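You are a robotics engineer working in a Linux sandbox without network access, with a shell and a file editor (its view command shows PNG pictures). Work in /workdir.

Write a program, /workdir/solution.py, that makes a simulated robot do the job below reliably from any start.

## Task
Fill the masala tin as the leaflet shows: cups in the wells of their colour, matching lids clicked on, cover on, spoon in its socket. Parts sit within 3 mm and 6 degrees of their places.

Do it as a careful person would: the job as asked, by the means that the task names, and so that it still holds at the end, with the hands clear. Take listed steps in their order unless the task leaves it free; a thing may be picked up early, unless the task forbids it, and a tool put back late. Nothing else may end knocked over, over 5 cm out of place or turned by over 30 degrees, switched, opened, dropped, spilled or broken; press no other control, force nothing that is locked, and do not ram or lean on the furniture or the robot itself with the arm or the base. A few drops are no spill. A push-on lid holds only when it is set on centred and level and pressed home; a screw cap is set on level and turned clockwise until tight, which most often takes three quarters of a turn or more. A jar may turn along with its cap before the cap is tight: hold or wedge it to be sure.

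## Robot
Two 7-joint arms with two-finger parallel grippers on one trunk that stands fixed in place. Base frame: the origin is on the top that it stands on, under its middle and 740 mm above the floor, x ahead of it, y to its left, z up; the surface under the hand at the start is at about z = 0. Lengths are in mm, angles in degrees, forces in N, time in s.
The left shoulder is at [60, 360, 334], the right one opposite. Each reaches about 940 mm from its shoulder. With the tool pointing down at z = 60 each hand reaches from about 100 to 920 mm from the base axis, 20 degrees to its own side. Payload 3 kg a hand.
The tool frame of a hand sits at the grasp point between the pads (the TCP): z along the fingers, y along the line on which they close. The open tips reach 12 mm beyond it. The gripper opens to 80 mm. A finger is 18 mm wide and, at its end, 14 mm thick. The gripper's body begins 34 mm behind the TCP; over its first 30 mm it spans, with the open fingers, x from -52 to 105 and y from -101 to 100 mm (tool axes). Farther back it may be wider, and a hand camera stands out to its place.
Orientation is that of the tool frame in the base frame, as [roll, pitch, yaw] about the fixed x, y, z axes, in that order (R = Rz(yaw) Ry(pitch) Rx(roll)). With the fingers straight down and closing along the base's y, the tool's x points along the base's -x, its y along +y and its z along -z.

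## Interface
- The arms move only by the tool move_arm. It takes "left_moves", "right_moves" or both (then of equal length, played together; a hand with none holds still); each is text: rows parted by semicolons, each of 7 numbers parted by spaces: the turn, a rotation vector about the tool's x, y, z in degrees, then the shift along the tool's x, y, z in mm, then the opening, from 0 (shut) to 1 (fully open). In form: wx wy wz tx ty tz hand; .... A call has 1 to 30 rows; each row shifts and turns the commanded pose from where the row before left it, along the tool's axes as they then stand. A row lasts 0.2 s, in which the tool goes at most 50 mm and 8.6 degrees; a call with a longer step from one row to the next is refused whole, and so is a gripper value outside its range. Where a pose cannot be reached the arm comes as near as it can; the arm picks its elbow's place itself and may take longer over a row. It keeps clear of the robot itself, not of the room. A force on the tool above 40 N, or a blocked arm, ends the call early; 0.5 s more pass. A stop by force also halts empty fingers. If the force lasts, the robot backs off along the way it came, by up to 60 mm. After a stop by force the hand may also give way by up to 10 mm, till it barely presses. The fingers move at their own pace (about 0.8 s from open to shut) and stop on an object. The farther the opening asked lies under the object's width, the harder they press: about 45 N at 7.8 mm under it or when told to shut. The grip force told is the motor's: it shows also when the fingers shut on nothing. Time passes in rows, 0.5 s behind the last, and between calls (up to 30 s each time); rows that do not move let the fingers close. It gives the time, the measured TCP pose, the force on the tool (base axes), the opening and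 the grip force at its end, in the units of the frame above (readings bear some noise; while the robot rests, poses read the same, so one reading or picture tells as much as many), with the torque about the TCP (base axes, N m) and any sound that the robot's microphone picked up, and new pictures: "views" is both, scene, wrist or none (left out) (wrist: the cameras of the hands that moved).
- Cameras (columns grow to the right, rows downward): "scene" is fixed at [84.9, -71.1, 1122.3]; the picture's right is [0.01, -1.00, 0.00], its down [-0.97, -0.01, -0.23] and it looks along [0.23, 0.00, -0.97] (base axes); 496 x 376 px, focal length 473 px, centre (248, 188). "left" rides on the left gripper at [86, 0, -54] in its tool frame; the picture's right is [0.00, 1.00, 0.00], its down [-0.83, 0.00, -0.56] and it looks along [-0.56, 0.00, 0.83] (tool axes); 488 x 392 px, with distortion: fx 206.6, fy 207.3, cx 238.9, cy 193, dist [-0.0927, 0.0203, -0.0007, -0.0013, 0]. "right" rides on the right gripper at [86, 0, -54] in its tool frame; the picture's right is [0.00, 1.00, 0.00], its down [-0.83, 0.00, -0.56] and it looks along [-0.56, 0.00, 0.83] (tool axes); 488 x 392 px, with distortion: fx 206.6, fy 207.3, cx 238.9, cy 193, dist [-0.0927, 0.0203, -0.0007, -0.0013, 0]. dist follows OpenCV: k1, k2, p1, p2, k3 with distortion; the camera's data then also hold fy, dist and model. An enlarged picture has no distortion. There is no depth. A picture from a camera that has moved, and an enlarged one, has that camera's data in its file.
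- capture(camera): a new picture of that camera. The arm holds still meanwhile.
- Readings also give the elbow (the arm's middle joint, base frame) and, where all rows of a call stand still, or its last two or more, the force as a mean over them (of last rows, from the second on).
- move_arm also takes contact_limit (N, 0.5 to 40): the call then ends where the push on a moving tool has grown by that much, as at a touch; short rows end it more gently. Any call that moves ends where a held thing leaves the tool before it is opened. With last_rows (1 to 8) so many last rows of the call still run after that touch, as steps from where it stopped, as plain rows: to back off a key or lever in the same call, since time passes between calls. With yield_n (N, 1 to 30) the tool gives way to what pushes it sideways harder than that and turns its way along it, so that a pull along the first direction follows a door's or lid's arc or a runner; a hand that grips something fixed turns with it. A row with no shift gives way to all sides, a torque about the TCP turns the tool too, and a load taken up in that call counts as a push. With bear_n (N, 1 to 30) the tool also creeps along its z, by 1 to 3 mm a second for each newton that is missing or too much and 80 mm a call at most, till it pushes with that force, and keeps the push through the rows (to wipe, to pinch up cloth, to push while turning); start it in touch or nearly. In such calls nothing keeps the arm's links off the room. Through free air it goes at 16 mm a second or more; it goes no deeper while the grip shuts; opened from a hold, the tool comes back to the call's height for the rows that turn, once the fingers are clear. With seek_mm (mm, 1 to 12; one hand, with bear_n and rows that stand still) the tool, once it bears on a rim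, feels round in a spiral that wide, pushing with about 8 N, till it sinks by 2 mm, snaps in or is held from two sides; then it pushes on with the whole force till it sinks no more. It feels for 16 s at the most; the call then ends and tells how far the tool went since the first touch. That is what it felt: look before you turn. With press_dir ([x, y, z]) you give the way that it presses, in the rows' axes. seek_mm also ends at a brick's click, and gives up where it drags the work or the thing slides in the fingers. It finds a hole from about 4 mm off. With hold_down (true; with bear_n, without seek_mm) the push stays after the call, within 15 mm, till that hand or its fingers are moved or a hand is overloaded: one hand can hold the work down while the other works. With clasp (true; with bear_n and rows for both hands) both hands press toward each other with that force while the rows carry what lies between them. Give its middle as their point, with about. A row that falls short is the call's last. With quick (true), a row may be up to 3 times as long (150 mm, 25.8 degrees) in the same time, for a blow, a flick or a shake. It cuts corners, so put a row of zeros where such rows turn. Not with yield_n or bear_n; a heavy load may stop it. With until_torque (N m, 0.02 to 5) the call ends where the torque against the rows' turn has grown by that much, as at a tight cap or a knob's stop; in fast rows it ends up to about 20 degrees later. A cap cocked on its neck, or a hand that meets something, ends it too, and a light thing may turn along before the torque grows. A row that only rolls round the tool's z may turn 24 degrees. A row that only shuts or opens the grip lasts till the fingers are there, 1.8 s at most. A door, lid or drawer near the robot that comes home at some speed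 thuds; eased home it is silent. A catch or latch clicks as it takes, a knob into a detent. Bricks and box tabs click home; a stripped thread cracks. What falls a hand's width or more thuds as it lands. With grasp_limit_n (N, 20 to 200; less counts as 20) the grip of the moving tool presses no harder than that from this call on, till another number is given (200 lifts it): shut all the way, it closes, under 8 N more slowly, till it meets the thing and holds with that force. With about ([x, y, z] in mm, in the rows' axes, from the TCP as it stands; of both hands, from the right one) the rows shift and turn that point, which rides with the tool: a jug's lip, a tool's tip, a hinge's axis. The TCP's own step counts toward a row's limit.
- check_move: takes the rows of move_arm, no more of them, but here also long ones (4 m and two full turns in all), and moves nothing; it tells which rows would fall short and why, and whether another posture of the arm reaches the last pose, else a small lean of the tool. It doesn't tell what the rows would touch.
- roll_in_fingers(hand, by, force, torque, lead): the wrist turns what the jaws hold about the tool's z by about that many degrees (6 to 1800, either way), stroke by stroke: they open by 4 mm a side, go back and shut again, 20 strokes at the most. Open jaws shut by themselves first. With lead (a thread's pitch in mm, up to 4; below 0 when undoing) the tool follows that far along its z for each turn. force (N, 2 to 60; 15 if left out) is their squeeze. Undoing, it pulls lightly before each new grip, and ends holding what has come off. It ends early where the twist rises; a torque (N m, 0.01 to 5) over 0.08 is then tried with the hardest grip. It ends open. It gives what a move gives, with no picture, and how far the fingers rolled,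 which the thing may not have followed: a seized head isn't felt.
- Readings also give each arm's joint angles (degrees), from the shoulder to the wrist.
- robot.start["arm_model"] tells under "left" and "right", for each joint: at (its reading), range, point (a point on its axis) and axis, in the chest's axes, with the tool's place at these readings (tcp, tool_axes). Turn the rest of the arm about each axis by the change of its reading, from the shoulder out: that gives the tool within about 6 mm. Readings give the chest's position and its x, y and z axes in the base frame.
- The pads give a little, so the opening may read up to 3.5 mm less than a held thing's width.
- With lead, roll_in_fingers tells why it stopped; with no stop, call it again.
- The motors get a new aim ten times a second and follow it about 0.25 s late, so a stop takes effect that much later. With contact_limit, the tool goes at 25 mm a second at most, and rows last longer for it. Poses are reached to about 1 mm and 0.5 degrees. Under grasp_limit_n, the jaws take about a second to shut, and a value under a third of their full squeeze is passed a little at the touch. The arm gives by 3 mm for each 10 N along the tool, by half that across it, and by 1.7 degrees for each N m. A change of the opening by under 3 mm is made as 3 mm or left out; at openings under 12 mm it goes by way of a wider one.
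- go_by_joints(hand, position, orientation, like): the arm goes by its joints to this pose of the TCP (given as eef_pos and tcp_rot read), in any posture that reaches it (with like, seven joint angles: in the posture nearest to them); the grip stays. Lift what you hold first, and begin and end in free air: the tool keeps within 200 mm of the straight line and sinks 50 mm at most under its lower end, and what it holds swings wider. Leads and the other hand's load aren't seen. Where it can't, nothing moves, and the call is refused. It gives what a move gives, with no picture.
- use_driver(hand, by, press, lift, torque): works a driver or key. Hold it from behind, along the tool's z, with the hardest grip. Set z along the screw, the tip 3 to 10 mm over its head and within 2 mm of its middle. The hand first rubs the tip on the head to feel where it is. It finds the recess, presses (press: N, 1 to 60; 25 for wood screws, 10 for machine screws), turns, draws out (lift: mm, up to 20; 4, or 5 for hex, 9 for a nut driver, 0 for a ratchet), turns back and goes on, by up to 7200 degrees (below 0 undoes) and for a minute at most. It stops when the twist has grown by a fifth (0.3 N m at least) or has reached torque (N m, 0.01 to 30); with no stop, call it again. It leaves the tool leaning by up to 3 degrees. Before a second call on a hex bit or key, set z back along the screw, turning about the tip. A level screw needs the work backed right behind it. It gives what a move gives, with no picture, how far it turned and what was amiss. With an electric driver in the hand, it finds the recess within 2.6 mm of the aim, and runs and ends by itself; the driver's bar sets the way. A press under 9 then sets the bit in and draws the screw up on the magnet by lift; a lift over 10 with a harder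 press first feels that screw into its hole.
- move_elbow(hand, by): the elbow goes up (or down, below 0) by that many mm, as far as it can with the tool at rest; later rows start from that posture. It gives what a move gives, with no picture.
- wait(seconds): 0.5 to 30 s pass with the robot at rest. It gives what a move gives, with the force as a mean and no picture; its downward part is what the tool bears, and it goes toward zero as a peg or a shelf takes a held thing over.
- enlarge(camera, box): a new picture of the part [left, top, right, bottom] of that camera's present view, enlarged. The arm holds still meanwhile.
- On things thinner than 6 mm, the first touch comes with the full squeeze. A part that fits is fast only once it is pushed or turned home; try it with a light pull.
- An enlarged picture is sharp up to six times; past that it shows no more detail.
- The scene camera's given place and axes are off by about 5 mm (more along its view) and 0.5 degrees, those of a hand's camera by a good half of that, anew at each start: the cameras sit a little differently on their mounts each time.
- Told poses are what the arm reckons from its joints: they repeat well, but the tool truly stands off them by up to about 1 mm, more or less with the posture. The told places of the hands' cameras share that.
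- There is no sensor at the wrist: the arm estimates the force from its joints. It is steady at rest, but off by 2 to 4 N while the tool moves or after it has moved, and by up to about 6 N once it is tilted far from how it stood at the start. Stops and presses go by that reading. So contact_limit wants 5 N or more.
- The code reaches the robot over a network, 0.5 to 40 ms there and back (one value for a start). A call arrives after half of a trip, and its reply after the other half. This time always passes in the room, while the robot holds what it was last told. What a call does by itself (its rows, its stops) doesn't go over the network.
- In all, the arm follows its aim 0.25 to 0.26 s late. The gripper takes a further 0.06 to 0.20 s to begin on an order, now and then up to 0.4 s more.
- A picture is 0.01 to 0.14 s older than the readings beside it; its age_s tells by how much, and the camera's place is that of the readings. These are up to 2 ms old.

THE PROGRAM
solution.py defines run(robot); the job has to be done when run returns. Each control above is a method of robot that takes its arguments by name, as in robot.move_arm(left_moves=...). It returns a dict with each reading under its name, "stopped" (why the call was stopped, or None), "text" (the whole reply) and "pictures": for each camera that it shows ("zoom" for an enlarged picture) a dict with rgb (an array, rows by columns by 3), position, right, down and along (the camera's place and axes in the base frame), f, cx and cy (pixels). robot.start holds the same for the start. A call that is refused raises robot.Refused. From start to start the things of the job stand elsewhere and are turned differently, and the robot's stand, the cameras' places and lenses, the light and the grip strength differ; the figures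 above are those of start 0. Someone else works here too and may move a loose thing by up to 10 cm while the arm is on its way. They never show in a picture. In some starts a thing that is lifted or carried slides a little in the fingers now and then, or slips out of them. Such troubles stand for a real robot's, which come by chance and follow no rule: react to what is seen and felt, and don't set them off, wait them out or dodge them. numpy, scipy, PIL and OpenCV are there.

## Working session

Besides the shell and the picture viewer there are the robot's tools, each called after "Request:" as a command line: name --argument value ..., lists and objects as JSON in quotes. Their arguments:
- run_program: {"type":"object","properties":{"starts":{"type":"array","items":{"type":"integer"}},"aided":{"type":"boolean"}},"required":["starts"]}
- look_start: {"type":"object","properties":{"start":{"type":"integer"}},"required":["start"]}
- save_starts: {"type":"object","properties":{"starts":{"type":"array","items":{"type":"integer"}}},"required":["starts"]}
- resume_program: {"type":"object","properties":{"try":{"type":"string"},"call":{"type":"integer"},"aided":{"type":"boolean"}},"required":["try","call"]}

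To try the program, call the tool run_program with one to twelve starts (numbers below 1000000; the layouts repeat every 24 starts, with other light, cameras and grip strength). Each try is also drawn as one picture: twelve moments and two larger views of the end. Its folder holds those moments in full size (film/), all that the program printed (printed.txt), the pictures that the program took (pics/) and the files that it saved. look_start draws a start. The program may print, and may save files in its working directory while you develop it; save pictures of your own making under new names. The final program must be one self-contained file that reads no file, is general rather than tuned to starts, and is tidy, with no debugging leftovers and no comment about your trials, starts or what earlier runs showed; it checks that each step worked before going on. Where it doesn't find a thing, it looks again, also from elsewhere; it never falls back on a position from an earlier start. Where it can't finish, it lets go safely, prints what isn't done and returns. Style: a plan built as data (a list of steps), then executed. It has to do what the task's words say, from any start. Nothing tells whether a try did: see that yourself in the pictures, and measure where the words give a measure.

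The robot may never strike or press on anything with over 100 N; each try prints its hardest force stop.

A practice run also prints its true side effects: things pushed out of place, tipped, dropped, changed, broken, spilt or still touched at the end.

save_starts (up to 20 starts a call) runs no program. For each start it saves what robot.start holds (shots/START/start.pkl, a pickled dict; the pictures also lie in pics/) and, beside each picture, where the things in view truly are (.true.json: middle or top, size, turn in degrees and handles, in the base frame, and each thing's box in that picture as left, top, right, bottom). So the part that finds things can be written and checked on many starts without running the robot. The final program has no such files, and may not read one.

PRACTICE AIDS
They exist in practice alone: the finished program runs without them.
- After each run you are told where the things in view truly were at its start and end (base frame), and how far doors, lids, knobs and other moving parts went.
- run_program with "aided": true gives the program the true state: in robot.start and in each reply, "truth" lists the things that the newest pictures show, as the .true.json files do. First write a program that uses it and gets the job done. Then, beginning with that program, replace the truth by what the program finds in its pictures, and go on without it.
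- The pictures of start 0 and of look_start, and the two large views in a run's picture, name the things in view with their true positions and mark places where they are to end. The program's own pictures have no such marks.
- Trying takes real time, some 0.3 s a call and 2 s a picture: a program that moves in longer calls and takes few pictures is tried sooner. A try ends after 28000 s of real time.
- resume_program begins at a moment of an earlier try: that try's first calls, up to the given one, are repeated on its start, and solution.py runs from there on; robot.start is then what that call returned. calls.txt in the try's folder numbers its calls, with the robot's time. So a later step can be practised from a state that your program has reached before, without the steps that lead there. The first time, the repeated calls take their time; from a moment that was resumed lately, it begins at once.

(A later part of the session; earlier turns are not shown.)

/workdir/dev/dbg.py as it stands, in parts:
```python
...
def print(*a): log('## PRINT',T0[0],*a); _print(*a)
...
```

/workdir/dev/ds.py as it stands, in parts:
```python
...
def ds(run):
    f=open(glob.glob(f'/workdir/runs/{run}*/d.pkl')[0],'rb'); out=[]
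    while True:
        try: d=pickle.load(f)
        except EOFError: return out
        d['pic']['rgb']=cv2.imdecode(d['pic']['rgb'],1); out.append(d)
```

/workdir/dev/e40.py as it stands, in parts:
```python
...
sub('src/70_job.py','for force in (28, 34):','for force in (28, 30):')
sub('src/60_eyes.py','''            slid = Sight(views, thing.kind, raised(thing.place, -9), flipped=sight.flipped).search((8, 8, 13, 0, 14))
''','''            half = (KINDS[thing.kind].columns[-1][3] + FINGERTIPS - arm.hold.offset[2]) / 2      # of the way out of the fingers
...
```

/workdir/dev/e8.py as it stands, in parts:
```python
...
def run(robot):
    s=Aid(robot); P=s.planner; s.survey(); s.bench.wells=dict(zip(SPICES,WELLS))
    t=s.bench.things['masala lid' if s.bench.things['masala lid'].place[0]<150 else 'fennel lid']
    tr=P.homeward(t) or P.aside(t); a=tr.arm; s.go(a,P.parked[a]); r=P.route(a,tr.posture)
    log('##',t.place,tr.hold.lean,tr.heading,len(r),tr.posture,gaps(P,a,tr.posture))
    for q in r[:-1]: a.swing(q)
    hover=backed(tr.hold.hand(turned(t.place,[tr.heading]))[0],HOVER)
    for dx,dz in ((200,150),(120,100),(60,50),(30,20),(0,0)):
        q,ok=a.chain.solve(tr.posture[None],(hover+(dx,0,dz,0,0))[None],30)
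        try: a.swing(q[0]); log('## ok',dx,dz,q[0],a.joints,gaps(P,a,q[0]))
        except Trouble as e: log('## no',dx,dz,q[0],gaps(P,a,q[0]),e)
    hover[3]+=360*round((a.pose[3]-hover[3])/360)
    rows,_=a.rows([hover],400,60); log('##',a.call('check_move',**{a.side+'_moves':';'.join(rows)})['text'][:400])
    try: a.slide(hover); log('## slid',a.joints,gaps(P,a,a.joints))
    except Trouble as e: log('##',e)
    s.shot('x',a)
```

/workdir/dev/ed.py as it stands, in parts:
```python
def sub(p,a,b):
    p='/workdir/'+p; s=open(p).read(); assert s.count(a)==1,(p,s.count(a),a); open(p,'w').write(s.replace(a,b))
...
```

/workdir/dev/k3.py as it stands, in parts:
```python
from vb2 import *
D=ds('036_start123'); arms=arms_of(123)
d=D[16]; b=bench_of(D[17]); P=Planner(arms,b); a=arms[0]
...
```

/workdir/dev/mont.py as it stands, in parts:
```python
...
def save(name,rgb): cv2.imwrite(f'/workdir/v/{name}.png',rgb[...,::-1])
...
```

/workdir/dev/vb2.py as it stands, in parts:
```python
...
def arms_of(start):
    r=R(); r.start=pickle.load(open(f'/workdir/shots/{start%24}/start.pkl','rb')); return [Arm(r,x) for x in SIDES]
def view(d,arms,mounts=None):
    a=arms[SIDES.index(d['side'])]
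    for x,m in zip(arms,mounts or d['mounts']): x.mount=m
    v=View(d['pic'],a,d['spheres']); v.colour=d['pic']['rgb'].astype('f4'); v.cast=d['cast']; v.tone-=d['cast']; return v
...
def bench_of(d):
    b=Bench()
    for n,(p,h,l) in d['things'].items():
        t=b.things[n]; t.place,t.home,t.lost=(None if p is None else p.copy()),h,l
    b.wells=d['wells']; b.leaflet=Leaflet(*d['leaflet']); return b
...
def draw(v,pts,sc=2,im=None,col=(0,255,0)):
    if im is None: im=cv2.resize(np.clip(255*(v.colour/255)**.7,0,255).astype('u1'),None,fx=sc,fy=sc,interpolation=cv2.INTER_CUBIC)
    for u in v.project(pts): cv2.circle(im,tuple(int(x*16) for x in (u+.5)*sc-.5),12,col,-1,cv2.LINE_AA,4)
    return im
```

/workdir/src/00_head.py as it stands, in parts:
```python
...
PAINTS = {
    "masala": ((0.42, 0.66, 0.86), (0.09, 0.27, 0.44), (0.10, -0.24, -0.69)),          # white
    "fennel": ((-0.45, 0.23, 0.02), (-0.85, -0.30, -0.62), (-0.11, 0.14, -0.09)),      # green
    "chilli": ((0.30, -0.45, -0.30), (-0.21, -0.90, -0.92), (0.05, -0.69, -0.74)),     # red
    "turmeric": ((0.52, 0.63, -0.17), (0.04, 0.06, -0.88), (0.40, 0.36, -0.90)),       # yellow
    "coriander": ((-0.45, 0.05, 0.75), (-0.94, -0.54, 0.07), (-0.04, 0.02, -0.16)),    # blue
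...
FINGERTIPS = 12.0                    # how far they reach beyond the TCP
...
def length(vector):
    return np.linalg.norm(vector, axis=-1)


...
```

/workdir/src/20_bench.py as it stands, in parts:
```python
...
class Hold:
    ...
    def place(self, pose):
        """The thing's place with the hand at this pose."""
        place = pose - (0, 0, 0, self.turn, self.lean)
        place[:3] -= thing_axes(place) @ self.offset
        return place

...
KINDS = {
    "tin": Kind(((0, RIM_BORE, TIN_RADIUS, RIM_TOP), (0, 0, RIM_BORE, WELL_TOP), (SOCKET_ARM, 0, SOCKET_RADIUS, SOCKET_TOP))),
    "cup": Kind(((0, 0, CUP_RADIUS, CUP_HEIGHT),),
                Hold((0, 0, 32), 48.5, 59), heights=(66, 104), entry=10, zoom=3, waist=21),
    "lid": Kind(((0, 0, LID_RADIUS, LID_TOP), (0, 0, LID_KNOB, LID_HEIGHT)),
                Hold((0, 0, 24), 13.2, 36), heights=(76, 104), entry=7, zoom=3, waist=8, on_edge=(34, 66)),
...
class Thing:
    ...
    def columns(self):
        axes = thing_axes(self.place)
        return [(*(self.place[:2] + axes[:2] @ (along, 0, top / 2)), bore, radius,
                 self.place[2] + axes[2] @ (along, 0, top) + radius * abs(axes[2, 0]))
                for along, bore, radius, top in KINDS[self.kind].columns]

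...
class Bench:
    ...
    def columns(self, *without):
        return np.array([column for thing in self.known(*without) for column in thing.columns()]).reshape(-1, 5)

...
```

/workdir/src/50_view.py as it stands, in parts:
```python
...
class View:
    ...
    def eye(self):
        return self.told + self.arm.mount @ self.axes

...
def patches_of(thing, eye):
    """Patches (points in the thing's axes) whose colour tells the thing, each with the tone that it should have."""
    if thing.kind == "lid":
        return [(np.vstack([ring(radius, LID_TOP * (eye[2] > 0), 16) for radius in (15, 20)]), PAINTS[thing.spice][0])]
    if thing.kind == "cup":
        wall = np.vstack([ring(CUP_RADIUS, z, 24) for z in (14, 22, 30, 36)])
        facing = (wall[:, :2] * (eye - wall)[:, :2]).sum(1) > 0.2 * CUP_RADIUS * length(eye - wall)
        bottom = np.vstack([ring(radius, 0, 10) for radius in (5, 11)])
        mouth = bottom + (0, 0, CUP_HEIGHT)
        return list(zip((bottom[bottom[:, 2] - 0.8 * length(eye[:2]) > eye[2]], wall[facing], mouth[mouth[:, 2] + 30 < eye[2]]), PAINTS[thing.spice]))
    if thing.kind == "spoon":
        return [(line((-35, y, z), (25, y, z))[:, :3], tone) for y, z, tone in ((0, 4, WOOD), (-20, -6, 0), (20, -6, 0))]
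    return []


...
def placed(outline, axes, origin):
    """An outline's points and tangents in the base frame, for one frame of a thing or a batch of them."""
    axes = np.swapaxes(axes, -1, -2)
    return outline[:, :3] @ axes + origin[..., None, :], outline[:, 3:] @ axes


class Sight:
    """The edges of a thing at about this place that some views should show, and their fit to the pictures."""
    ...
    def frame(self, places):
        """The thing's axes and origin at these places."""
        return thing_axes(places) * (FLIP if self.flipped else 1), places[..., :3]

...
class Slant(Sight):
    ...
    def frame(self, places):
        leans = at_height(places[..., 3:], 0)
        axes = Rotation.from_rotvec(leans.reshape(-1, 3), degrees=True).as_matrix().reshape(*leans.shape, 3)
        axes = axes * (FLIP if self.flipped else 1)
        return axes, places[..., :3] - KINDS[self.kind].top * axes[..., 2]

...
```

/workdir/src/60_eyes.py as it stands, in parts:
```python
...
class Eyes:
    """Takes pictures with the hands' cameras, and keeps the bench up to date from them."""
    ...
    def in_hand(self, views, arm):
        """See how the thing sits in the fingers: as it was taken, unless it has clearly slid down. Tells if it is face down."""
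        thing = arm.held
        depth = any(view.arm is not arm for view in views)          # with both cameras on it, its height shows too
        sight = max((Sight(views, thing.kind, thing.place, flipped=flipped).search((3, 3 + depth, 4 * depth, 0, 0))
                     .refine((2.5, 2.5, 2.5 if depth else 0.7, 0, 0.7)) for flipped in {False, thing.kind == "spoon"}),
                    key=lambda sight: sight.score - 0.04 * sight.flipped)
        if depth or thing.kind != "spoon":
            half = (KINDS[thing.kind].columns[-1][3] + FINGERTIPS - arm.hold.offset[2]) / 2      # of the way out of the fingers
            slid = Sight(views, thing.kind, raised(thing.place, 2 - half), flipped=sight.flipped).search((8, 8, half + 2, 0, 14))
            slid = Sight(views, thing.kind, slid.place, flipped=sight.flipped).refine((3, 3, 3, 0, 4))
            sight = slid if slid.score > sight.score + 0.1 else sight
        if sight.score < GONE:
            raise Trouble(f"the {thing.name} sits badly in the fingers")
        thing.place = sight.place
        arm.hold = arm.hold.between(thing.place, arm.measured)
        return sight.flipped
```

```bash
cd /workdir; cat > dev/e41.py <<'E'
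from ed import *
sub('src/60_eyes.py','''half = (KINDS[thing.kind].columns[-1][3] + FINGERTIPS - arm.hold.offset[2]) / 2      # of the way out of the fingers''','''half = max(0, KINDS[thing.kind].columns[-1][3] + FINGERTIPS - arm.hold.offset[2]) / 2      # of the way out of the grip''')
sub('src/50_view.py','''        return list(zip((bottom[bottom[:, 2] - 0.8 * length(eye[:2]) > eye[2]], wall[facing], mouth[mouth[:, 2] + 30 < eye[2]]), PAINTS[thing.spice]))
''','''        shown = bottom[bottom[:, 2] - 0.8 * length(eye[:2]) > eye[2]], wall[facing], mouth[mouth[:, 2] + 30 < eye[2]]
        return list(zip(shown, PAINTS[thing.spice]))
''')
E
dev/py e41.py; dev/mk.sh dev/dbg.py; cat > dev/k4.py <<'E'
from vb2 import *
D=ds('036_start123'); arms=arms_of(123)
d=D[95]; b=bench_of(d); E=Eyes(arms,b)
vs=[view(D[95],arms),view(D[96],arms)]; vs[1].tone-=D[95]['cast']
a=arms[1]; a.measured=d['pose']; a.held=b.things['masala lid']; a.hold=replace(KINDS['lid'].hold,offset=d['hold'][0],turn=d['hold'][1],lean=d['hold'][2])
p=a.held.place.copy(); E.in_hand(vs,a); print(p,a.held.place)
s=Sight(vs,'lid',a.held.place); print(s.score)
save('a',np.hstack([draw(v,placed(o,*s.frame(s.place))[0],1.5) for v,o,_ in s.parts]))
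E
dev/py k4.py
```

```text
[351.1 110.8  74.2 119.4   0.2] [349.3 110.7  74.4 119.4   0.2]
0.3631220121753741
```

View /workdir/v/a.png

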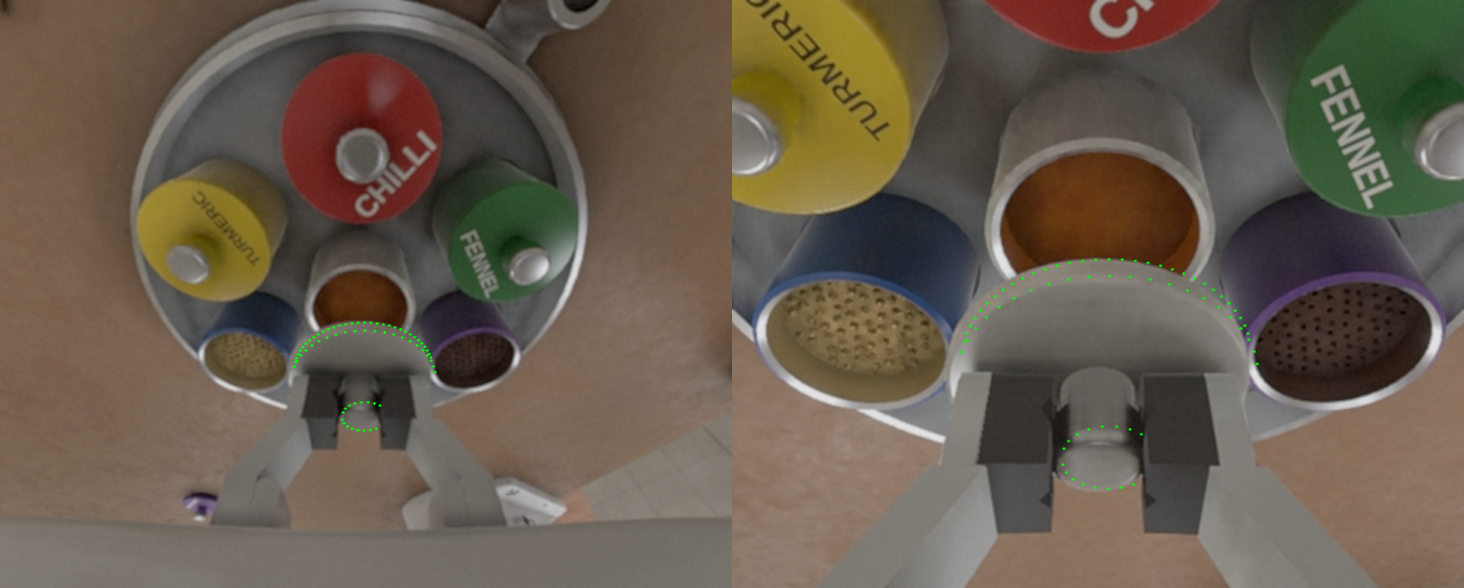

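Request:
run_program --starts '[156,157,158,159,160,161,162,163,164,165,166,167]' --aided true

```text
start 156: the program ran to its end; ended at 758 s after 542 calls; force stops 0; side effects: none; picture: runs/037_start156/film.png
truly, at the start (base frame, mm): masala tin base middle [352.0, 41.0, 18.0], turned -90.0 degrees; masala cup middle [242.0, 456.0, 21.0], turned -26.0 degrees; turmeric cup middle [489.0, 250.0, 21.0], turned -69.0 degrees; chilli cup middle [390.0, 512.0, 21.0], turned -123.0 degrees; fennel cup middle [522.0, 165.0, 21.0], turned -159.0 degrees; mustard cup middle [524.0, 454.0, 21.0], turned -17.0 degrees; cumin cup middle [242.0, 336.0, 21.0], turned -134.0 degrees; coriander cup middle [490.0, 357.0, 21.0], turned 69.0 degrees; masala tin cover middle [496.0, -304.0, 43.0], turned 15.0 degrees; spice spoon middle [535.0, 40.0, 6.0], turned 177.0 degrees; masala lid middle [247.0, -198.0, 12.0], turned 57.0 degrees; turmeric lid middle [251.0, 220.0, 12.0], turned 24.0 degrees; chilli lid middle [148.0, -67.0, 12.0], turned -33.0 degrees; fennel lid middle [142.0, -251.0, 12.0], turned -84.0 degrees; mustard lid middle [356.0, 313.0, 12.0], turned -121.0 degrees; cumin lid middle [163.0, -164.0, 12.0], turned 113.0 degrees
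truly, at the end (base frame, mm): masala tin base middle [352.0, 41.0, 18.0], turned -90.0 degrees; masala cup middle [351.0, 55.0, 25.0], turned -24.0 degrees; turmeric cup middle [420.0, 56.0, 25.0], turned 6.0 degrees; chilli cup middle [386.0, -4.0, 25.0], turned -153.0 degrees; fennel cup middle [318.0, -4.0, 25.0], turned 172.0 degrees; mustard cup middle [284.0, 54.0, 25.0], turned 13.0 degrees; cumin cup middle [318.0, 114.0, 25.0], turned -119.0 degrees; coriander cup middle [385.0, 115.0, 25.0], turned 9.0 degrees; masala tin cover middle [353.0, 57.0, 59.0], turned 16.0 degrees; spice spoon middle [353.0, -76.0, 57.0], turned -89.0 degrees; masala lid middle [351.0, 55.0, 52.0], turned 57.0 degrees; turmeric lid middle [420.0, 56.0, 52.0], turned 24.0 degrees; chilli lid middle [386.0, -4.0, 52.0], turned -32.0 degrees; fennel lid middle [318.0, -4.0, 52.0], turned 6.0 degrees; mustard lid middle [284.0, 54.0, 52.0], turned -120.0 degrees; cumin lid middle [318.0, 114.0, 52.0], turned 114.0 degrees
masala cup into its well: the masala cup slipped
The masala tin is filled and closed.

start 157: the program ran to its end; ended at 718 s after 492 calls; force stops 1, the hardest at 48 N; side effects: none; picture: runs/037_start157/film.png
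truly, at the start (base frame, mm): masala tin base middle [339.0, -109.0, 18.0], turned -90.0 degrees; masala cup middle [274.0, 203.0, 21.0], turned -110.0 degrees; turmeric cup middle [167.0, 177.0, 21.0], turned -65.0 degrees; chilli cup middle [555.0, 274.0, 21.0], turned -143.0 degrees; fennel cup middle [427.0, 68.0, 21.0], turned -117.0 degrees; mustard cup middle [522.0, 68.0, 21.0], turned -144.0 degrees; cumin cup middle [558.0, 189.0, 21.0], turned 137.0 degrees; coriander cup middle [343.0, 98.0, 21.0], turned -12.0 degrees; masala tin cover middle [330.0, -436.0, 43.0], turned -93.0 degrees; spice spoon middle [494.0, -60.0, 6.0], turned -174.0 degrees; masala lid middle [125.0, -30.0, 12.0], turned -1.0 degrees; turmeric lid middle [417.0, 206.0, 12.0], turned 131.0 degrees; chilli lid middle [96.0, 70.0, 12.0], turned -24.0 degrees; fennel lid middle [157.0, -499.0, 12.0], turned 40.0 degrees; mustard lid middle [270.0, 375.0, 12.0], turned 99.0 degrees; cumin lid middle [120.0, -159.0, 12.0], turned -83.0 degrees
truly, at the end (base frame, mm): masala tin base middle [338.0, -106.0, 18.0], turned -91.0 degrees; masala cup middle [337.0, -92.0, 25.0], turned -111.0 degrees; turmeric cup middle [406.0, -94.0, 25.0], turned -7.0 degrees; chilli cup middle [371.0, -152.0, 25.0], turned -130.0 degrees; fennel cup middle [303.0, -151.0, 25.0], turned -133.0 degrees; mustard cup middle [269.0, -89.0, 25.0], turned -98.0 degrees; cumin cup middle [306.0, -32.0, 25.0], turned 150.0 degrees; coriander cup middle [374.0, -33.0, 25.0], turned -29.0 degrees; masala tin cover middle [338.0, -92.0, 59.0], turned -79.0 degrees; spice spoon middle [335.0, -223.0, 57.0], turned -93.0 degrees; masala lid middle [337.0, -92.0, 52.0], turned -2.0 degrees; turmeric lid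 middle [406.0, -94.0, 52.0], turned 130.0 degrees; chilli lid middle [371.0, -152.0, 52.0], turned -25.0 degrees; fennel lid middle [303.0, -151.0, 52.0], turned 40.0 degrees; mustard lid middle [269.0, -89.0, 52.0], turned 109.0 degrees; cumin lid middle [306.0, -32.0, 52.0], turned -85.0 degrees
The masala tin is filled and closed.

start 158: the program ran to its end; ended at 1015 s after 645 calls; force stops 0; side effects: none; picture: runs/037_start158/film.png
truly, at the start (base frame, mm): masala tin base middle [350.0, 196.0, 18.0], turned -90.0 degrees; masala cup middle [358.0, 402.0, 21.0], turned 70.0 degrees; turmeric cup middle [575.0, 435.0, 21.0], turned -106.0 degrees; chilli cup middle [494.0, 451.0, 21.0], turned 54.0 degrees; fennel cup middle [259.0, 407.0, 21.0], turned 66.0 degrees; mustard cup middle [414.0, 474.0, 21.0], turned 178.0 degrees; cumin cup middle [171.0, 162.0, 21.0], turned 44.0 degrees; coriander cup middle [521.0, 342.0, 21.0], turned -117.0 degrees; masala tin cover middle [416.0, -112.0, 43.0], turned 117.0 degrees; spice spoon middle [521.0, 177.0, 6.0], turned -162.0 degrees; masala lid middle [176.0, 74.0, 12.0], turned 160.0 degrees; turmeric lid middle [177.0, 277.0, 12.0], turned -145.0 degrees; chilli lid middle [243.0, 651.0, 12.0], turned -138.0 degrees; fennel lid middle [120.0, -200.0, 12.0], turned 134.0 degrees; mustard lid middle [380.0, 581.0, 12.0], turned 86.0 degrees; cumin lid middle [151.0, -90.0, 12.0], turned -100.0 degrees
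truly, at the end (base frame, mm): masala tin base middle [350.0, 196.0, 18.0], turned -90.0 degrees; masala cup middle [350.0, 211.0, 25.0], turned 70.0 degrees; turmeric cup middle [420.0, 211.0, 25.0], turned -62.0 degrees; chilli cup middle [383.0, 150.0, 25.0], turned 39.0 degrees; fennel cup middle [315.0, 151.0, 25.0], turned -8.0 degrees; mustard cup middle [281.0, 211.0, 25.0], turned 88.0 degrees; cumin cup middle [315.0, 271.0, 25.0], turned 77.0 degrees; coriander cup middle [383.0, 270.0, 25.0], turned -177.0 degrees; masala tin cover middle [351.0, 211.0, 59.0], turned 116.0 degrees; spice spoon middle [350.0, 79.0, 57.0], turned -91.0 degrees; masala lid middle [350.0, 211.0, 52.0], turned 160.0 degrees; turmeric lid middle [420.0, 211.0, 52.0], turned -115.0 degrees; chilli lid middle [383.0, 150.0, 52.0], turned -139.0 degrees; fennel lid middle [315.0, 151.0, 52.0], turned 136.0 degrees; mustard lid middle [281.0, 211.0, 52.0], turned 8.0 degrees; cumin lid middle [315.0, 271.0, 52.0], turned -85.0 degrees
cumin cup into its well: the cumin cup slipped
cumin cup into its well: the hand met something over the cumin cup
The masala tin is filled and closed.

start 159: the program ran to its end; ended at 810 s after 546 calls; force stops 0; side effects: none; picture: runs/037_start159/film.png
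truly, at the start (base frame, mm): masala tin base middle [344.0, -176.0, 18.0], turned -90.0 degrees; masala cup middle [413.0, 27.0, 21.0], turned 35.0 degrees; turmeric cup middle [519.0, -42.0, 21.0], turned -86.0 degrees; chilli cup middle [140.0, -64.0, 21.0], turned 69.0 degrees; fennel cup middle [473.0, 202.0, 21.0], turned -171.0 degrees; mustard cup middle [263.0, 40.0, 21.0], turned -162.0 degrees; cumin cup middle [206.0, 121.0, 21.0], turned 131.0 degrees; coriander cup middle [544.0, 31.0, 21.0], turned -98.0 degrees; masala tin cover middle [453.0, -533.0, 43.0], turned -104.0 degrees; spice spoon middle [515.0, -315.0, 6.0], turned -164.0 degrees; masala lid middle [220.0, -450.0, 12.0], turned 110.0 degrees; turmeric lid middle [291.0, 246.0, 12.0], turned 170.0 degrees; chilli lid middle [124.0, 208.0, 12.0], turned 60.0 degrees; mustard lid middle [416.0, 288.0, 12.0], turned -178.0 degrees; cumin lid middle [180.0, -229.0, 12.0], turned 112.0 degrees; coriander lid middle [337.0, 150.0, 12.0], turned 149.0 degrees
truly, at the end (base frame, mm): masala tin base middle [346.0, -171.0, 18.0], turned -91.0 degrees; masala cup middle [347.0, -158.0, 25.0], turned 34.0 degrees; turmeric cup middle [416.0, -158.0, 25.0], turned -148.0 degrees; chilli cup middle [380.0, -218.0, 25.0], turned 113.0 degrees; fennel cup middle [312.0, -216.0, 25.0], turned 144.0 degrees; mustard cup middle [278.0, -155.0, 25.0], turned 123.0 degrees; cumin cup middle [313.0, -97.0, 25.0], turned 145.0 degrees; coriander cup middle [383.0, -99.0, 25.0], turned -128.0 degrees; masala tin cover middle [349.0, -157.0, 59.0], turned -105.0 degrees; spice spoon middle [345.0, -289.0, 57.0], turned -95.0 degrees; masala lid middle [347.0, -158.0, 52.0], turned 90.0 degrees; turmeric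 lid middle [416.0, -158.0, 52.0], turned 169.0 degrees; chilli lid middle [380.0, -218.0, 52.0], turned 59.0 degrees; fennel lid middle [312.0, -216.0, 52.0], turned 9.0 degrees; mustard lid middle [278.0, -155.0, 52.0], turned -178.0 degrees; cumin lid middle [313.0, -97.0, 52.0], turned 111.0 degrees
coriander lid onto its cup: the coriander lid slipped
The masala tin is filled and closed.

start 160: the program ran to its end; ended at 777 s after 552 calls; force stops 0; side effects: none; picture: runs/037_start160/film.png
truly, at the start (base frame, mm): masala tin base middle [359.0, -147.0, 18.0], turned -90.0 degrees; masala cup middle [487.0, 113.0, 21.0], turned -20.0 degrees; turmeric cup middle [208.0, 60.0, 21.0], turned 151.0 degrees; chilli cup middle [614.0, 217.0, 21.0], turned -72.0 degrees; fennel cup middle [469.0, 225.0, 21.0], turned -171.0 degrees; mustard cup middle [551.0, 9.0, 21.0], turned 88.0 degrees; cumin cup middle [387.0, 64.0, 21.0], turned 152.0 degrees; coriander cup middle [376.0, 164.0, 21.0], turned 82.0 degrees; masala tin cover middle [525.0, -482.0, 43.0], turned 63.0 degrees; spice spoon middle [535.0, -151.0, 6.0], turned -155.0 degrees; masala lid middle [226.0, -374.0, 12.0], turned -92.0 degrees; turmeric lid middle [234.0, 364.0, 12.0], turned -81.0 degrees; chilli lid middle [59.0, 151.0, 12.0], turned -30.0 degrees; fennel lid middle [118.0, -244.0, 12.0], turned -68.0 degrees; mustard lid middle [254.0, 191.0, 12.0], turned 22.0 degrees; cumin lid middle [149.0, -74.0, 12.0], turned 179.0 degrees
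truly, at the end (base frame, mm): masala tin base middle [359.0, -147.0, 18.0], turned -90.0 degrees; masala cup middle [359.0, -133.0, 25.0], turned -20.0 degrees; turmeric cup middle [427.0, -132.0, 25.0], turned -133.0 degrees; chilli cup middle [394.0, -193.0, 25.0], turned -57.0 degrees; fennel cup middle [325.0, -194.0, 25.0], turned 143.0 degrees; mustard cup middle [289.0, -134.0, 25.0], turned 164.0 degrees; cumin cup middle [323.0, -74.0, 25.0], turned -162.0 degrees; coriander cup middle [392.0, -73.0, 25.0], turned 51.0 degrees; masala tin cover middle [360.0, -131.0, 59.0], turned 63.0 degrees; spice spoon middle [359.0, -264.0, 57.0], turned -90.0 degrees; masala lid middle [359.0, -133.0, 52.0], turned -106.0 degrees; turmeric lid middle [427.0, -132.0, 52.0], turned -62.0 degrees; chilli lid middle [394.0, -193.0, 52.0], turned -45.0 degrees; fennel lid middle [325.0, -194.0, 52.0], turned -54.0 degrees; mustard lid middle [289.0, -134.0, 52.0], turned 22.0 degrees; cumin lid middle [323.0, -74.0, 52.0], turned 180.0 degrees
turmeric lid onto its cup: the turmeric lid isn't where it was
The masala tin is filled and closed.

start 161: the program ran to its end; ended at 810 s after 575 calls; force stops 0; side effects: none; picture: runs/037_start161/film.png
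truly, at the start (base frame, mm): masala tin base middle [366.0, 84.0, 18.0], turned -87.0 degrees; masala cup middle [403.0, 377.0, 21.0], turned -37.0 degrees; turmeric cup middle [226.0, 277.0, 21.0], turned 104.0 degrees; chilli cup middle [223.0, 506.0, 21.0], turned -166.0 degrees; fennel cup middle [431.0, 283.0, 21.0], turned 14.0 degrees; mustard cup middle [558.0, 229.0, 21.0], turned -131.0 degrees; cumin cup middle [544.0, 308.0, 21.0], turned 172.0 degrees; coriander cup middle [308.0, 388.0, 21.0], turned -63.0 degrees; masala tin cover middle [442.0, -250.0, 43.0], turned 7.0 degrees; spice spoon middle [539.0, 112.0, 6.0], turned -134.0 degrees; masala lid middle [184.0, -19.0, 12.0], turned -171.0 degrees; turmeric lid middle [528.0, 426.0, 12.0], turned -130.0 degrees; chilli lid middle [433.0, 453.0, 12.0], turned -92.0 degrees; fennel lid middle [248.0, -99.0, 12.0], turned -109.0 degrees; mustard lid middle [443.0, 548.0, 12.0], turned -74.0 degrees; cumin lid middle [161.0, -251.0, 12.0], turned 80.0 degrees
truly, at the end (base frame, mm): masala tin base middle [366.0, 84.0, 18.0], turned -88.0 degrees; masala cup middle [365.0, 98.0, 25.0], turned -38.0 degrees; turmeric cup middle [436.0, 101.0, 25.0], turned -178.0 degrees; chilli cup middle [402.0, 41.0, 25.0], turned 152.0 degrees; fennel cup middle [333.0, 38.0, 25.0], turned -29.0 degrees; mustard cup middle [298.0, 95.0, 25.0], turned -84.0 degrees; cumin cup middle [329.0, 157.0, 25.0], turned 174.0 degrees; coriander cup middle [397.0, 160.0, 25.0], turned -46.0 degrees; masala tin cover middle [366.0, 100.0, 59.0], turned 10.0 degrees; spice spoon middle [371.0, -33.0, 57.0], turned -89.0 degrees; masala lid middle [365.0, 98.0, 52.0], turned -156.0 degrees; turmeric lid middle [436.0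, 101.0, 52.0], turned -128.0 degrees; chilli lid middle [402.0, 41.0, 52.0], turned -89.0 degrees; fennel lid middle [333.0, 38.0, 52.0], turned -107.0 degrees; mustard lid middle [298.0, 95.0, 52.0], turned -71.0 degrees; cumin lid middle [329.0, 157.0, 52.0], turned 52.0 degrees
masala lid onto its cup: the masala lid wouldn't go home
masala lid onto its cup: not where it was: masala lid
The masala tin is filled and closed.

start 162: the program ran to its end; ended at 675 s after 495 calls; force stops 0; side effects: none; picture: runs/037_start162/film.png
truly, at the start (base frame, mm): masala tin base middle [359.0, -141.0, 18.0], turned -90.0 degrees; masala cup middle [368.0, 160.0, 21.0], turned 103.0 degrees; turmeric cup middle [511.0, 97.0, 21.0], turned 42.0 degrees; chilli cup middle [276.0, 255.0, 21.0], turned -108.0 degrees; fennel cup middle [298.0, 73.0, 21.0], turned 72.0 degrees; mustard cup middle [174.0, 206.0, 21.0], turned -60.0 degrees; cumin cup middle [365.0, 351.0, 21.0], turned -75.0 degrees; coriander cup middle [603.0, 220.0, 21.0], turned -136.0 degrees; masala tin cover middle [492.0, -439.0, 43.0], turned -89.0 degrees; spice spoon middle [533.0, -102.0, 6.0], turned 167.0 degrees; masala lid middle [247.0, -471.0, 12.0], turned 102.0 degrees; turmeric lid middle [286.0, 177.0, 12.0], turned -169.0 degrees; chilli lid middle [195.0, 111.0, 12.0], turned -35.0 degrees; fennel lid middle [80.0, -109.0, 12.0], turned 28.0 degrees; mustard lid middle [472.0, 238.0, 12.0], turned -85.0 degrees; cumin lid middle [179.0, -251.0, 12.0], turned 1.0 degrees
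truly, at the end (base frame, mm): masala tin base middle [359.0, -141.0, 18.0], turned -91.0 degrees; masala cup middle [360.0, -126.0, 25.0], turned 102.0 degrees; turmeric cup middle [428.0, -126.0, 25.0], turned 131.0 degrees; chilli cup middle [393.0, -186.0, 25.0], turned -109.0 degrees; fennel cup middle [325.0, -186.0, 25.0], turned 57.0 degrees; mustard cup middle [289.0, -126.0, 25.0], turned 8.0 degrees; cumin cup middle [325.0, -66.0, 25.0], turned -46.0 degrees; coriander cup middle [395.0, -68.0, 25.0], turned 179.0 degrees; masala tin cover middle [361.0, -125.0, 59.0], turned -89.0 degrees; spice spoon middle [358.0, -258.0, 57.0], turned -90.0 degrees; masala lid middle [360.0, -126.0, 52.0], turned 56.0 degrees; turmeric lid middle [428.0, -126.0, 52.0], turned -169.0 degrees; chilli lid middle [393.0, -186.0, 52.0], turned -35.0 degrees; fennel lid middle [325.0, -186.0, 52.0], turned 28.0 degrees; mustard lid middle [289.0, -126.0, 52.0], turned -85.0 degrees; cumin lid middle [325.0, -66.0, 52.0], turned 20.0 degrees
The masala tin is filled and closed.

start 163: the program ran to its end; ended at 881 s after 587 calls; force stops 0; side effects: none; picture: runs/037_start163/film.png
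truly, at the start (base frame, mm): masala tin base middle [341.0, 18.0, 18.0], turned -92.0 degrees; masala cup middle [425.0, 302.0, 21.0], turned -148.0 degrees; turmeric cup middle [119.0, 26.0, 21.0], turned 34.0 degrees; chilli cup middle [308.0, 375.0, 21.0], turned -70.0 degrees; fennel cup middle [346.0, 505.0, 21.0], turned -116.0 degrees; mustard cup middle [649.0, 308.0, 21.0], turned 6.0 degrees; cumin cup middle [343.0, 245.0, 21.0], turned -117.0 degrees; coriander cup middle [549.0, 326.0, 21.0], turned -173.0 degrees; masala tin cover middle [462.0, -287.0, 43.0], turned -171.0 degrees; spice spoon middle [518.0, 43.0, 6.0], turned -139.0 degrees; masala lid middle [288.0, -177.0, 12.0], turned 89.0 degrees; turmeric lid middle [521.0, 248.0, 12.0], turned -165.0 degrees; chilli lid middle [155.0, 196.0, 12.0], turned -43.0 degrees; fennel lid middle [165.0, -225.0, 12.0], turned -180.0 degrees; mustard lid middle [433.0, 408.0, 12.0], turned -148.0 degrees; cumin lid middle [242.0, -356.0, 12.0], turned 40.0 degrees
truly, at the end (base frame, mm): masala tin base middle [340.0, 20.0, 18.0], turned -93.0 degrees; masala cup middle [342.0, 33.0, 25.0], turned -148.0 degrees; turmeric cup middle [409.0, 31.0, 25.0], turned -13.0 degrees; chilli cup middle [372.0, -28.0, 25.0], turned -58.0 degrees; fennel cup middle [303.0, -23.0, 25.0], turned -149.0 degrees; mustard cup middle [272.0, 39.0, 25.0], turned 37.0 degrees; cumin cup middle [310.0, 95.0, 25.0], turned -90.0 degrees; coriander cup middle [379.0, 91.0, 25.0], turned 124.0 degrees; masala tin cover middle [342.0, 34.0, 59.0], turned -174.0 degrees; spice spoon middle [334.0, -97.0, 57.0], turned -93.0 degrees; masala lid middle [342.0, 33.0, 52.0], turned 87.0 degrees; turmeric lid middle [409.0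, 31.0, 52.0], turned -167.0 degrees; chilli lid middle [372.0, -28.0, 52.0], turned -74.0 degrees; fennel lid middle [303.0, -23.0, 52.0], turned -167.0 degrees; mustard lid middle [272.0, 39.0, 52.0], turned -151.0 degrees; cumin lid middle [310.0, 95.0, 52.0], turned 37.0 degrees
masala cup into its well: the masala cup isn't where it was
chilli lid onto its cup: the chilli lid slipped
The masala tin is filled and closed.

start 164: the program ran to its end; ended at 613 s after 456 calls; force stops 0; side effects: none; picture: runs/037_start164/film.png
truly, at the start (base frame, mm): masala tin base middle [370.0, -96.0, 18.0], turned -92.0 degrees; masala cup middle [535.0, 82.0, 21.0], turned -176.0 degrees; turmeric cup middle [43.0, 234.0, 21.0], turned 156.0 degrees; chilli cup middle [374.0, 338.0, 21.0], turned 109.0 degrees; fennel cup middle [201.0, 213.0, 21.0], turned -69.0 degrees; mustard cup middle [421.0, 182.0, 21.0], turned -46.0 degrees; cumin cup middle [533.0, 354.0, 21.0], turned 18.0 degrees; coriander cup middle [425.0, 92.0, 21.0], turned 116.0 degrees; masala tin cover middle [444.0, -492.0, 43.0], turned -119.0 degrees; spice spoon middle [549.0, -43.0, 6.0], turned 169.0 degrees; masala lid middle [433.0, -280.0, 12.0], turned -97.0 degrees; turmeric lid middle [292.0, 208.0, 12.0], turned -126.0 degrees; chilli lid middle [167.0, -27.0, 12.0], turned -107.0 degrees; fennel lid middle [206.0, -298.0, 12.0], turned -77.0 degrees; mustard lid middle [183.0, 114.0, 12.0], turned 113.0 degrees; cumin lid middle [135.0, -162.0, 12.0], turned 93.0 degrees
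truly, at the end (base frame, mm): masala tin base middle [370.0, -96.0, 18.0], turned -92.0 degrees; masala cup middle [371.0, -80.0, 25.0], turned -179.0 degrees; turmeric cup middle [439.0, -84.0, 25.0], turned 79.0 degrees; chilli cup middle [403.0, -141.0, 25.0], turned 136.0 degrees; fennel cup middle [334.0, -139.0, 25.0], turned -117.0 degrees; mustard cup middle [302.0, -79.0, 25.0], turned 26.0 degrees; cumin cup middle [338.0, -22.0, 25.0], turned 16.0 degrees; coriander cup middle [406.0, -23.0, 25.0], turned 84.0 degrees; masala tin cover middle [372.0, -81.0, 59.0], turned -121.0 degrees; spice spoon middle [367.0, -212.0, 57.0], turned -92.0 degrees; masala lid middle [371.0, -80.0, 52.0], turned -99.0 degrees; turmeric lid middle [439.0, -84.0, 52.0], turned -127.0 degrees; chilli lid middle [403.0, -141.0, 52.0], turned -109.0 degrees; fennel lid middle [334.0, -139.0, 52.0], turned -65.0 degrees; mustard lid middle [302.0, -79.0, 52.0], turned 112.0 degrees; cumin lid middle [338.0, -22.0, 52.0], turned 90.0 degrees
The masala tin is filled and closed.

start 165: the program ran to its end; ended at 845 s after 585 calls; force stops 0; side effects: none; picture: runs/037_start165/film.png
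truly, at the start (base frame, mm): masala tin base middle [337.0, -54.0, 18.0], turned -95.0 degrees; masala cup middle [460.0, 402.0, 21.0], turned 113.0 degrees; turmeric cup middle [263.0, 198.0, 21.0], turned 15.0 degrees; chilli cup middle [510.0, 199.0, 21.0], turned 81.0 degrees; fennel cup middle [377.0, 267.0, 21.0], turned -139.0 degrees; mustard cup middle [49.0, 150.0, 21.0], turned -50.0 degrees; cumin cup middle [488.0, -249.0, 21.0], turned 34.0 degrees; coriander cup middle [508.0, 114.0, 21.0], turned 167.0 degrees; masala tin cover middle [474.0, -429.0, 43.0], turned -81.0 degrees; spice spoon middle [555.0, -10.0, 6.0], turned -155.0 degrees; masala lid middle [295.0, -257.0, 12.0], turned -2.0 degrees; turmeric lid middle [248.0, 385.0, 12.0], turned -98.0 degrees; chilli lid middle [143.0, 238.0, 12.0], turned -35.0 degrees; fennel lid middle [140.0, -246.0, 12.0], turned 124.0 degrees; mustard lid middle [295.0, 306.0, 12.0], turned -71.0 degrees; cumin lid middle [146.0, -78.0, 12.0], turned 26.0 degrees
truly, at the end (base frame, mm): masala tin base middle [337.0, -54.0, 18.0], turned -95.0 degrees; masala cup middle [339.0, -39.0, 25.0], turned 108.0 degrees; turmeric cup middle [408.0, -45.0, 25.0], turned 85.0 degrees; chilli cup middle [368.0, -101.0, 25.0], turned 90.0 degrees; fennel cup middle [299.0, -95.0, 25.0], turned -173.0 degrees; mustard cup middle [269.0, -34.0, 25.0], turned 35.0 degrees; cumin cup middle [309.0, 23.0, 25.0], turned 119.0 degrees; coriander cup middle [378.0, 16.0, 25.0], turned 132.0 degrees; masala tin cover middle [340.0, -41.0, 59.0], turned -86.0 degrees; spice spoon middle [326.0, -171.0, 57.0], turned -96.0 degrees; masala lid middle [339.0, -39.0, 52.0], turned -6.0 degrees; turmeric lid middle [408.0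, -45.0, 52.0], turned -107.0 degrees; chilli lid middle [368.0, -101.0, 52.0], turned -40.0 degrees; fennel lid middle [299.0, -95.0, 52.0], turned 102.0 degrees; mustard lid middle [269.0, -34.0, 52.0], turned -76.0 degrees; cumin lid middle [309.0, 23.0, 52.0], turned 20.0 degrees
mustard cup into its well: the mustard cup isn't where it was
turmeric lid onto its cup: the turmeric lid slipped
The masala tin is filled and closed.

start 166: the program ran to its end; ended at 763 s after 520 calls; force stops 0; side effects: none; picture: runs/037_start166/film.png
truly, at the start (base frame, mm): masala tin base middle [343.0, -175.0, 18.0], turned -91.0 degrees; masala cup middle [307.0, 288.0, 21.0], turned -64.0 degrees; turmeric cup middle [571.0, 173.0, 21.0], turned 155.0 degrees; chilli cup middle [121.0, 27.0, 21.0], turned 119.0 degrees; fennel cup middle [456.0, 64.0, 21.0], turned -30.0 degrees; mustard cup middle [88.0, 222.0, 21.0], turned 178.0 degrees; cumin cup middle [503.0, -42.0, 21.0], turned -8.0 degrees; coriander cup middle [359.0, 47.0, 21.0], turned 53.0 degrees; masala tin cover middle [428.0, -493.0, 43.0], turned -15.0 degrees; spice spoon middle [550.0, -167.0, 6.0], turned -138.0 degrees; masala lid middle [224.0, -435.0, 12.0], turned 152.0 degrees; turmeric lid middle [169.0, -161.0, 12.0], turned 70.0 degrees; chilli lid middle [348.0, 166.0, 12.0], turned -19.0 degrees; fennel lid middle [173.0, -277.0, 12.0], turned 155.0 degrees; mustard lid middle [418.0, 268.0, 12.0], turned 130.0 degrees; coriander lid middle [279.0, 39.0, 12.0], turned 178.0 degrees
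truly, at the end (base frame, mm): masala tin base middle [343.0, -175.0, 18.0], turned -91.0 degrees; masala cup middle [343.0, -162.0, 25.0], turned 86.0 degrees; turmeric cup middle [414.0, -163.0, 25.0], turned -132.0 degrees; chilli cup middle [377.0, -222.0, 25.0], turned -166.0 degrees; fennel cup middle [308.0, -220.0, 25.0], turned -61.0 degrees; mustard cup middle [275.0, -160.0, 25.0], turned -123.0 degrees; cumin cup middle [310.0, -101.0, 25.0], turned 51.0 degrees; coriander cup middle [380.0, -103.0, 25.0], turned 44.0 degrees; masala tin cover middle [346.0, -161.0, 59.0], turned -16.0 degrees; spice spoon middle [340.0, -292.0, 57.0], turned -92.0 degrees; masala lid middle [343.0, -162.0, 52.0], turned 167.0 degrees; turmeric lid middle [414.0, -163.0, 52.0], turned 69.0 degrees; chilli lid middle [377.0, -222.0, 52.0], turned -19.0 degrees; fennel lid middle [308.0, -220.0, 52.0], turned 153.0 degrees; mustard lid middle [275.0, -160.0, 52.0], turned 128.0 degrees; cumin lid middle [310.0, -101.0, 52.0], turned 107.0 degrees
coriander cup into its well: the coriander cup isn't where it was
The masala tin is filled and closed.

start 167: the program ran to its end; ended at 714 s after 507 calls; force stops 0; side effects: none; picture: runs/037_start167/film.png
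truly, at the start (base frame, mm): masala tin base middle [370.0, -226.0, 18.0], turned -89.0 degrees; masala cup middle [553.0, -80.0, 21.0], turned 22.0 degrees; turmeric cup middle [566.0, 62.0, 21.0], turned -79.0 degrees; chilli cup middle [129.0, 193.0, 21.0], turned 116.0 degrees; fennel cup middle [330.0, -33.0, 21.0], turned -78.0 degrees; mustard cup middle [435.0, -10.0, 21.0], turned 84.0 degrees; cumin cup middle [445.0, 286.0, 21.0], turned -84.0 degrees; coriander cup middle [445.0, 81.0, 21.0], turned 81.0 degrees; masala tin cover middle [479.0, -579.0, 43.0], turned -174.0 degrees; spice spoon middle [532.0, -291.0, 6.0], turned -143.0 degrees; masala lid middle [179.0, -324.0, 12.0], turned -55.0 degrees; turmeric lid middle [279.0, 111.0, 12.0], turned -102.0 degrees; chilli lid middle [180.0, 0.0, 12.0], turned -58.0 degrees; fennel lid middle [273.0, -525.0, 12.0], turned 134.0 degrees; mustard lid middle [449.0, 164.0, 12.0], turned -99.0 degrees; cumin lid middle [270.0, -431.0, 12.0], turned -72.0 degrees
truly, at the end (base frame, mm): masala tin base middle [370.0, -226.0, 18.0], turned -89.0 degrees; masala cup middle [369.0, -211.0, 25.0], turned 25.0 degrees; turmeric cup middle [439.0, -211.0, 25.0], turned -167.0 degrees; chilli cup middle [405.0, -271.0, 25.0], turned 132.0 degrees; fennel cup middle [336.0, -271.0, 25.0], turned -77.0 degrees; mustard cup middle [300.0, -213.0, 25.0], turned -5.0 degrees; cumin cup middle [335.0, -152.0, 25.0], turned -68.0 degrees; coriander cup middle [402.0, -152.0, 25.0], turned 52.0 degrees; masala tin cover middle [371.0, -212.0, 59.0], turned -173.0 degrees; spice spoon middle [372.0, -343.0, 57.0], turned -89.0 degrees; masala lid middle [369.0, -211.0, 52.0], turned -55.0 degrees; turmeric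 lid middle [439.0, -211.0, 52.0], turned -100.0 degrees; chilli lid middle [405.0, -271.0, 52.0], turned -57.0 degrees; fennel lid middle [336.0, -271.0, 52.0], turned 135.0 degrees; mustard lid middle [300.0, -213.0, 52.0], turned -98.0 degrees; cumin lid middle [335.0, -152.0, 52.0], turned -70.0 degrees
The masala tin is filled and closed.
```

```bash
cd /workdir; grep -h "passed its limit" runs/037*/log.txt | cut -c1-200; L=runs/037_start161/log.txt; n=$(grep -n "STEP masala lid" $L | head -1 | cut -d: -f1); sed -n "$((n+12)),$((n+62))p" $L | cut -c1-220
```

```text
      r move 380.90 [303.0,-150.6,63.0,540.0,0.3] F [1.2,-2.0,0.5] w 13.60 {'bear_n': 28} ['heard: snap', 'stopped in row 3 (right hand): the force on the tool passed its limit at 48 N (the readings a
    confirm masala lid True 0.77 0.15 by [0.3,0.2,0.0,0.0] err [1.1 0.6 0. ] tilt 0
      r move 463.90 [185.3,-18.4,24.3,479.9,0.1] F [0.2,-0.1,2.1] w 36.00 {'contact_limit': 8.0} 
      r move 465.10 [185.2,-18.4,24.1,479.9,0.1] F [0.3,-0.2,2.3] w 13.30  
      r move 466.40 [185.0,-18.7,100.4,479.9,0.1] F [-0.1,-0.3,-2.3] w 13.30  
      r move 468.20 [364.7,98.8,100.5,482.8,0.1] F [-1.1,-0.4,-0.9] w 13.30  
      pic 89
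      pic 90
## SLID in hand False [0.77, 0.33, 0.45] [4.3,-2.9,-13.8,0.0,-19.7] err [  4.   -3.  -13.4] tilt 1
    confirm tin True 0.66 0.00 by [1.0,0.9,0.0,-0.7] err [0.3 1.1 0. ] tilt 0
      r move 470.50 [354.6,113.6,100.4,482.8,19.8] F [0.3,-1.0,-0.5] w 13.30  
      r move 471.60 [354.2,113.3,84.7,482.9,19.7] F [0.3,0.4,0.5] w 13.30 {'contact_limit': 8.0} 
      r move 472.30 [354.5,112.4,85.5,482.9,19.6] F [0.1,1.5,-0.7] w 13.30  
      r move 474.30 [354.3,112.8,72.8,482.8,19.6] F [-0.1,0.9,0.7] w 13.30 {'contact_limit': 8.0} ["stopped in row 6 (right hand): the force on the tool changed by as much as was asked; the commanded pose now lies on the
      r move 476.80 [353.2,117.5,70.0,483.0,19.2] F [-3.3,0.0,28.8] w 13.40 {'bear_n': 28} 
      r move 478.10 [354.3,113.2,71.1,482.9,19.8] F [0.2,1.5,2.7] w 13.40 {'bear_n': 2} 
      r move 480.60 [353.6,117.3,69.9,482.9,19.3] F [-4.6,-0.8,29.9] w 13.40 {'bear_n': 30} 
      r move 481.90 [354.1,112.7,70.8,482.9,19.8] F [-0.3,1.4,1.4] w 13.40 {'bear_n': 2} 
#  lower False dz -3.29 dxy [-0.1,-0.1] snap False
      r move 483.10 [354.7,112.7,99.9,482.9,20.0] F [0.2,1.9,-2.4] w 13.40  
      pic 91
      pic 92
    in hand False [0.78, 0.35, 0.26] [1.6,-0.5,0.0,0.0,-0.1] err [ 11.5 -11.1  -5.1] tilt 9
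    confirm tin True 0.72 0.00 by [0.2,-0.3,0.0,0.1] err [0.2 0.8 0. ] tilt 0
      r move 484.60 [353.0,113.3,99.6,482.9,20.0] F [1.0,1.2,-1.6] w 13.40  
      r move 485.70 [352.7,113.6,84.7,482.9,20.0] F [-0.7,1.3,1.8] w 13.40 {'contact_limit': 8.0} 
      r move 486.40 [352.2,113.3,85.7,483.0,19.9] F [-0.6,1.8,0.5] w 13.40  
      r move 488.10 [352.0,112.7,71.2,482.8,20.0] F [-0.9,1.0,2.3] w 13.40 {'contact_limit': 8.0} 
      r move 490.60 [350.5,117.9,69.8,483.0,19.3] F [-3.7,-0.1,27.0] w 13.40 {'bear_n': 28} 
      r move 491.90 [351.9,113.4,70.6,482.9,19.9] F [0.0,1.6,3.4] w 13.40 {'bear_n': 2} 
      r move 494.50 [350.5,118.4,69.7,483.0,19.3] F [-5.4,-0.5,29.1] w 13.40 {'bear_n': 30} 
      r move 495.80 [352.3,113.8,70.2,482.9,19.8] F [-2.4,2.2,3.8] w 13.40 {'bear_n': 2} 
#  lower False dz -3.87 dxy [-0.0,0.7] snap False
      r move 496.90 [351.7,112.1,99.6,482.8,19.9] F [-0.3,1.5,-1.8] w 13.40  
      pic 93
      pic 94
    in hand False [0.83, 0.35, 0.35] [2.5,0.2,-0.1,0.0,-0.1] err [ 14.  -10.5  -5.5] tilt 9
    confirm tin True 0.70 0.00 by [0.2,-0.1,0.0,-0.0] err [0.4 0.7 0. ] tilt 0
      r move 498.50 [350.1,112.2,99.7,482.9,19.9] F [0.3,1.7,-0.8] w 13.40  
      r move 499.60 [350.0,112.7,85.0,482.9,19.9] F [-0.8,1.6,0.9] w 13.40 {'contact_limit': 8.0} 
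      r move 500.30 [349.8,112.5,84.8,482.9,20.0] F [-0.3,2.2,0.7] w 13.40  
      r move 502.00 [350.1,112.4,71.0,482.8,20.0] F [-1.2,0.9,0.3] w 13.40 {'contact_limit': 8.0} 
      r move 504.50 [348.7,117.5,69.6,482.9,19.4] F [-6.4,0.6,28.1] w 13.40 {'bear_n': 28} 
      r move 505.80 [349.8,112.6,70.4,482.9,19.9] F [-3.0,2.3,2.3] w 13.40 {'bear_n': 2} 
      r move 508.30 [348.6,117.6,69.6,482.9,19.4] F [-9.4,0.7,30.9] w 13.40 {'bear_n': 30} 
      r move 509.70 [350.3,113.1,70.4,483.0,19.9] F [-3.4,3.2,2.4] w 13.40 {'bear_n': 2} 
#  lower False dz -3.72 dxy [0.2,0.1] snap False
      r move 510.80 [349.6,112.1,98.3,482.9,20.0] F [-2.2,1.0,-1.3] w 13.40  
## PRINT 510.80 masala lid onto its cup: the masala lid wouldn't go home
      r move 512.80 [422.2,301.5,109.0,494.7,20.3] F [-1.5,-1.8,0.0] w 13.40  
      r move 515.90 [422.3,300.7,44.7,494.6,20.3] F [-1.1,1.3,1.6] w 13.30 {'contact_limit': 8.0} 
      r move 517.60 [422.1,301.0,27.2,494.6,20.3] F [-2.0,0.8,3.0] w 13.30 {'contact_limit': 6} 
```

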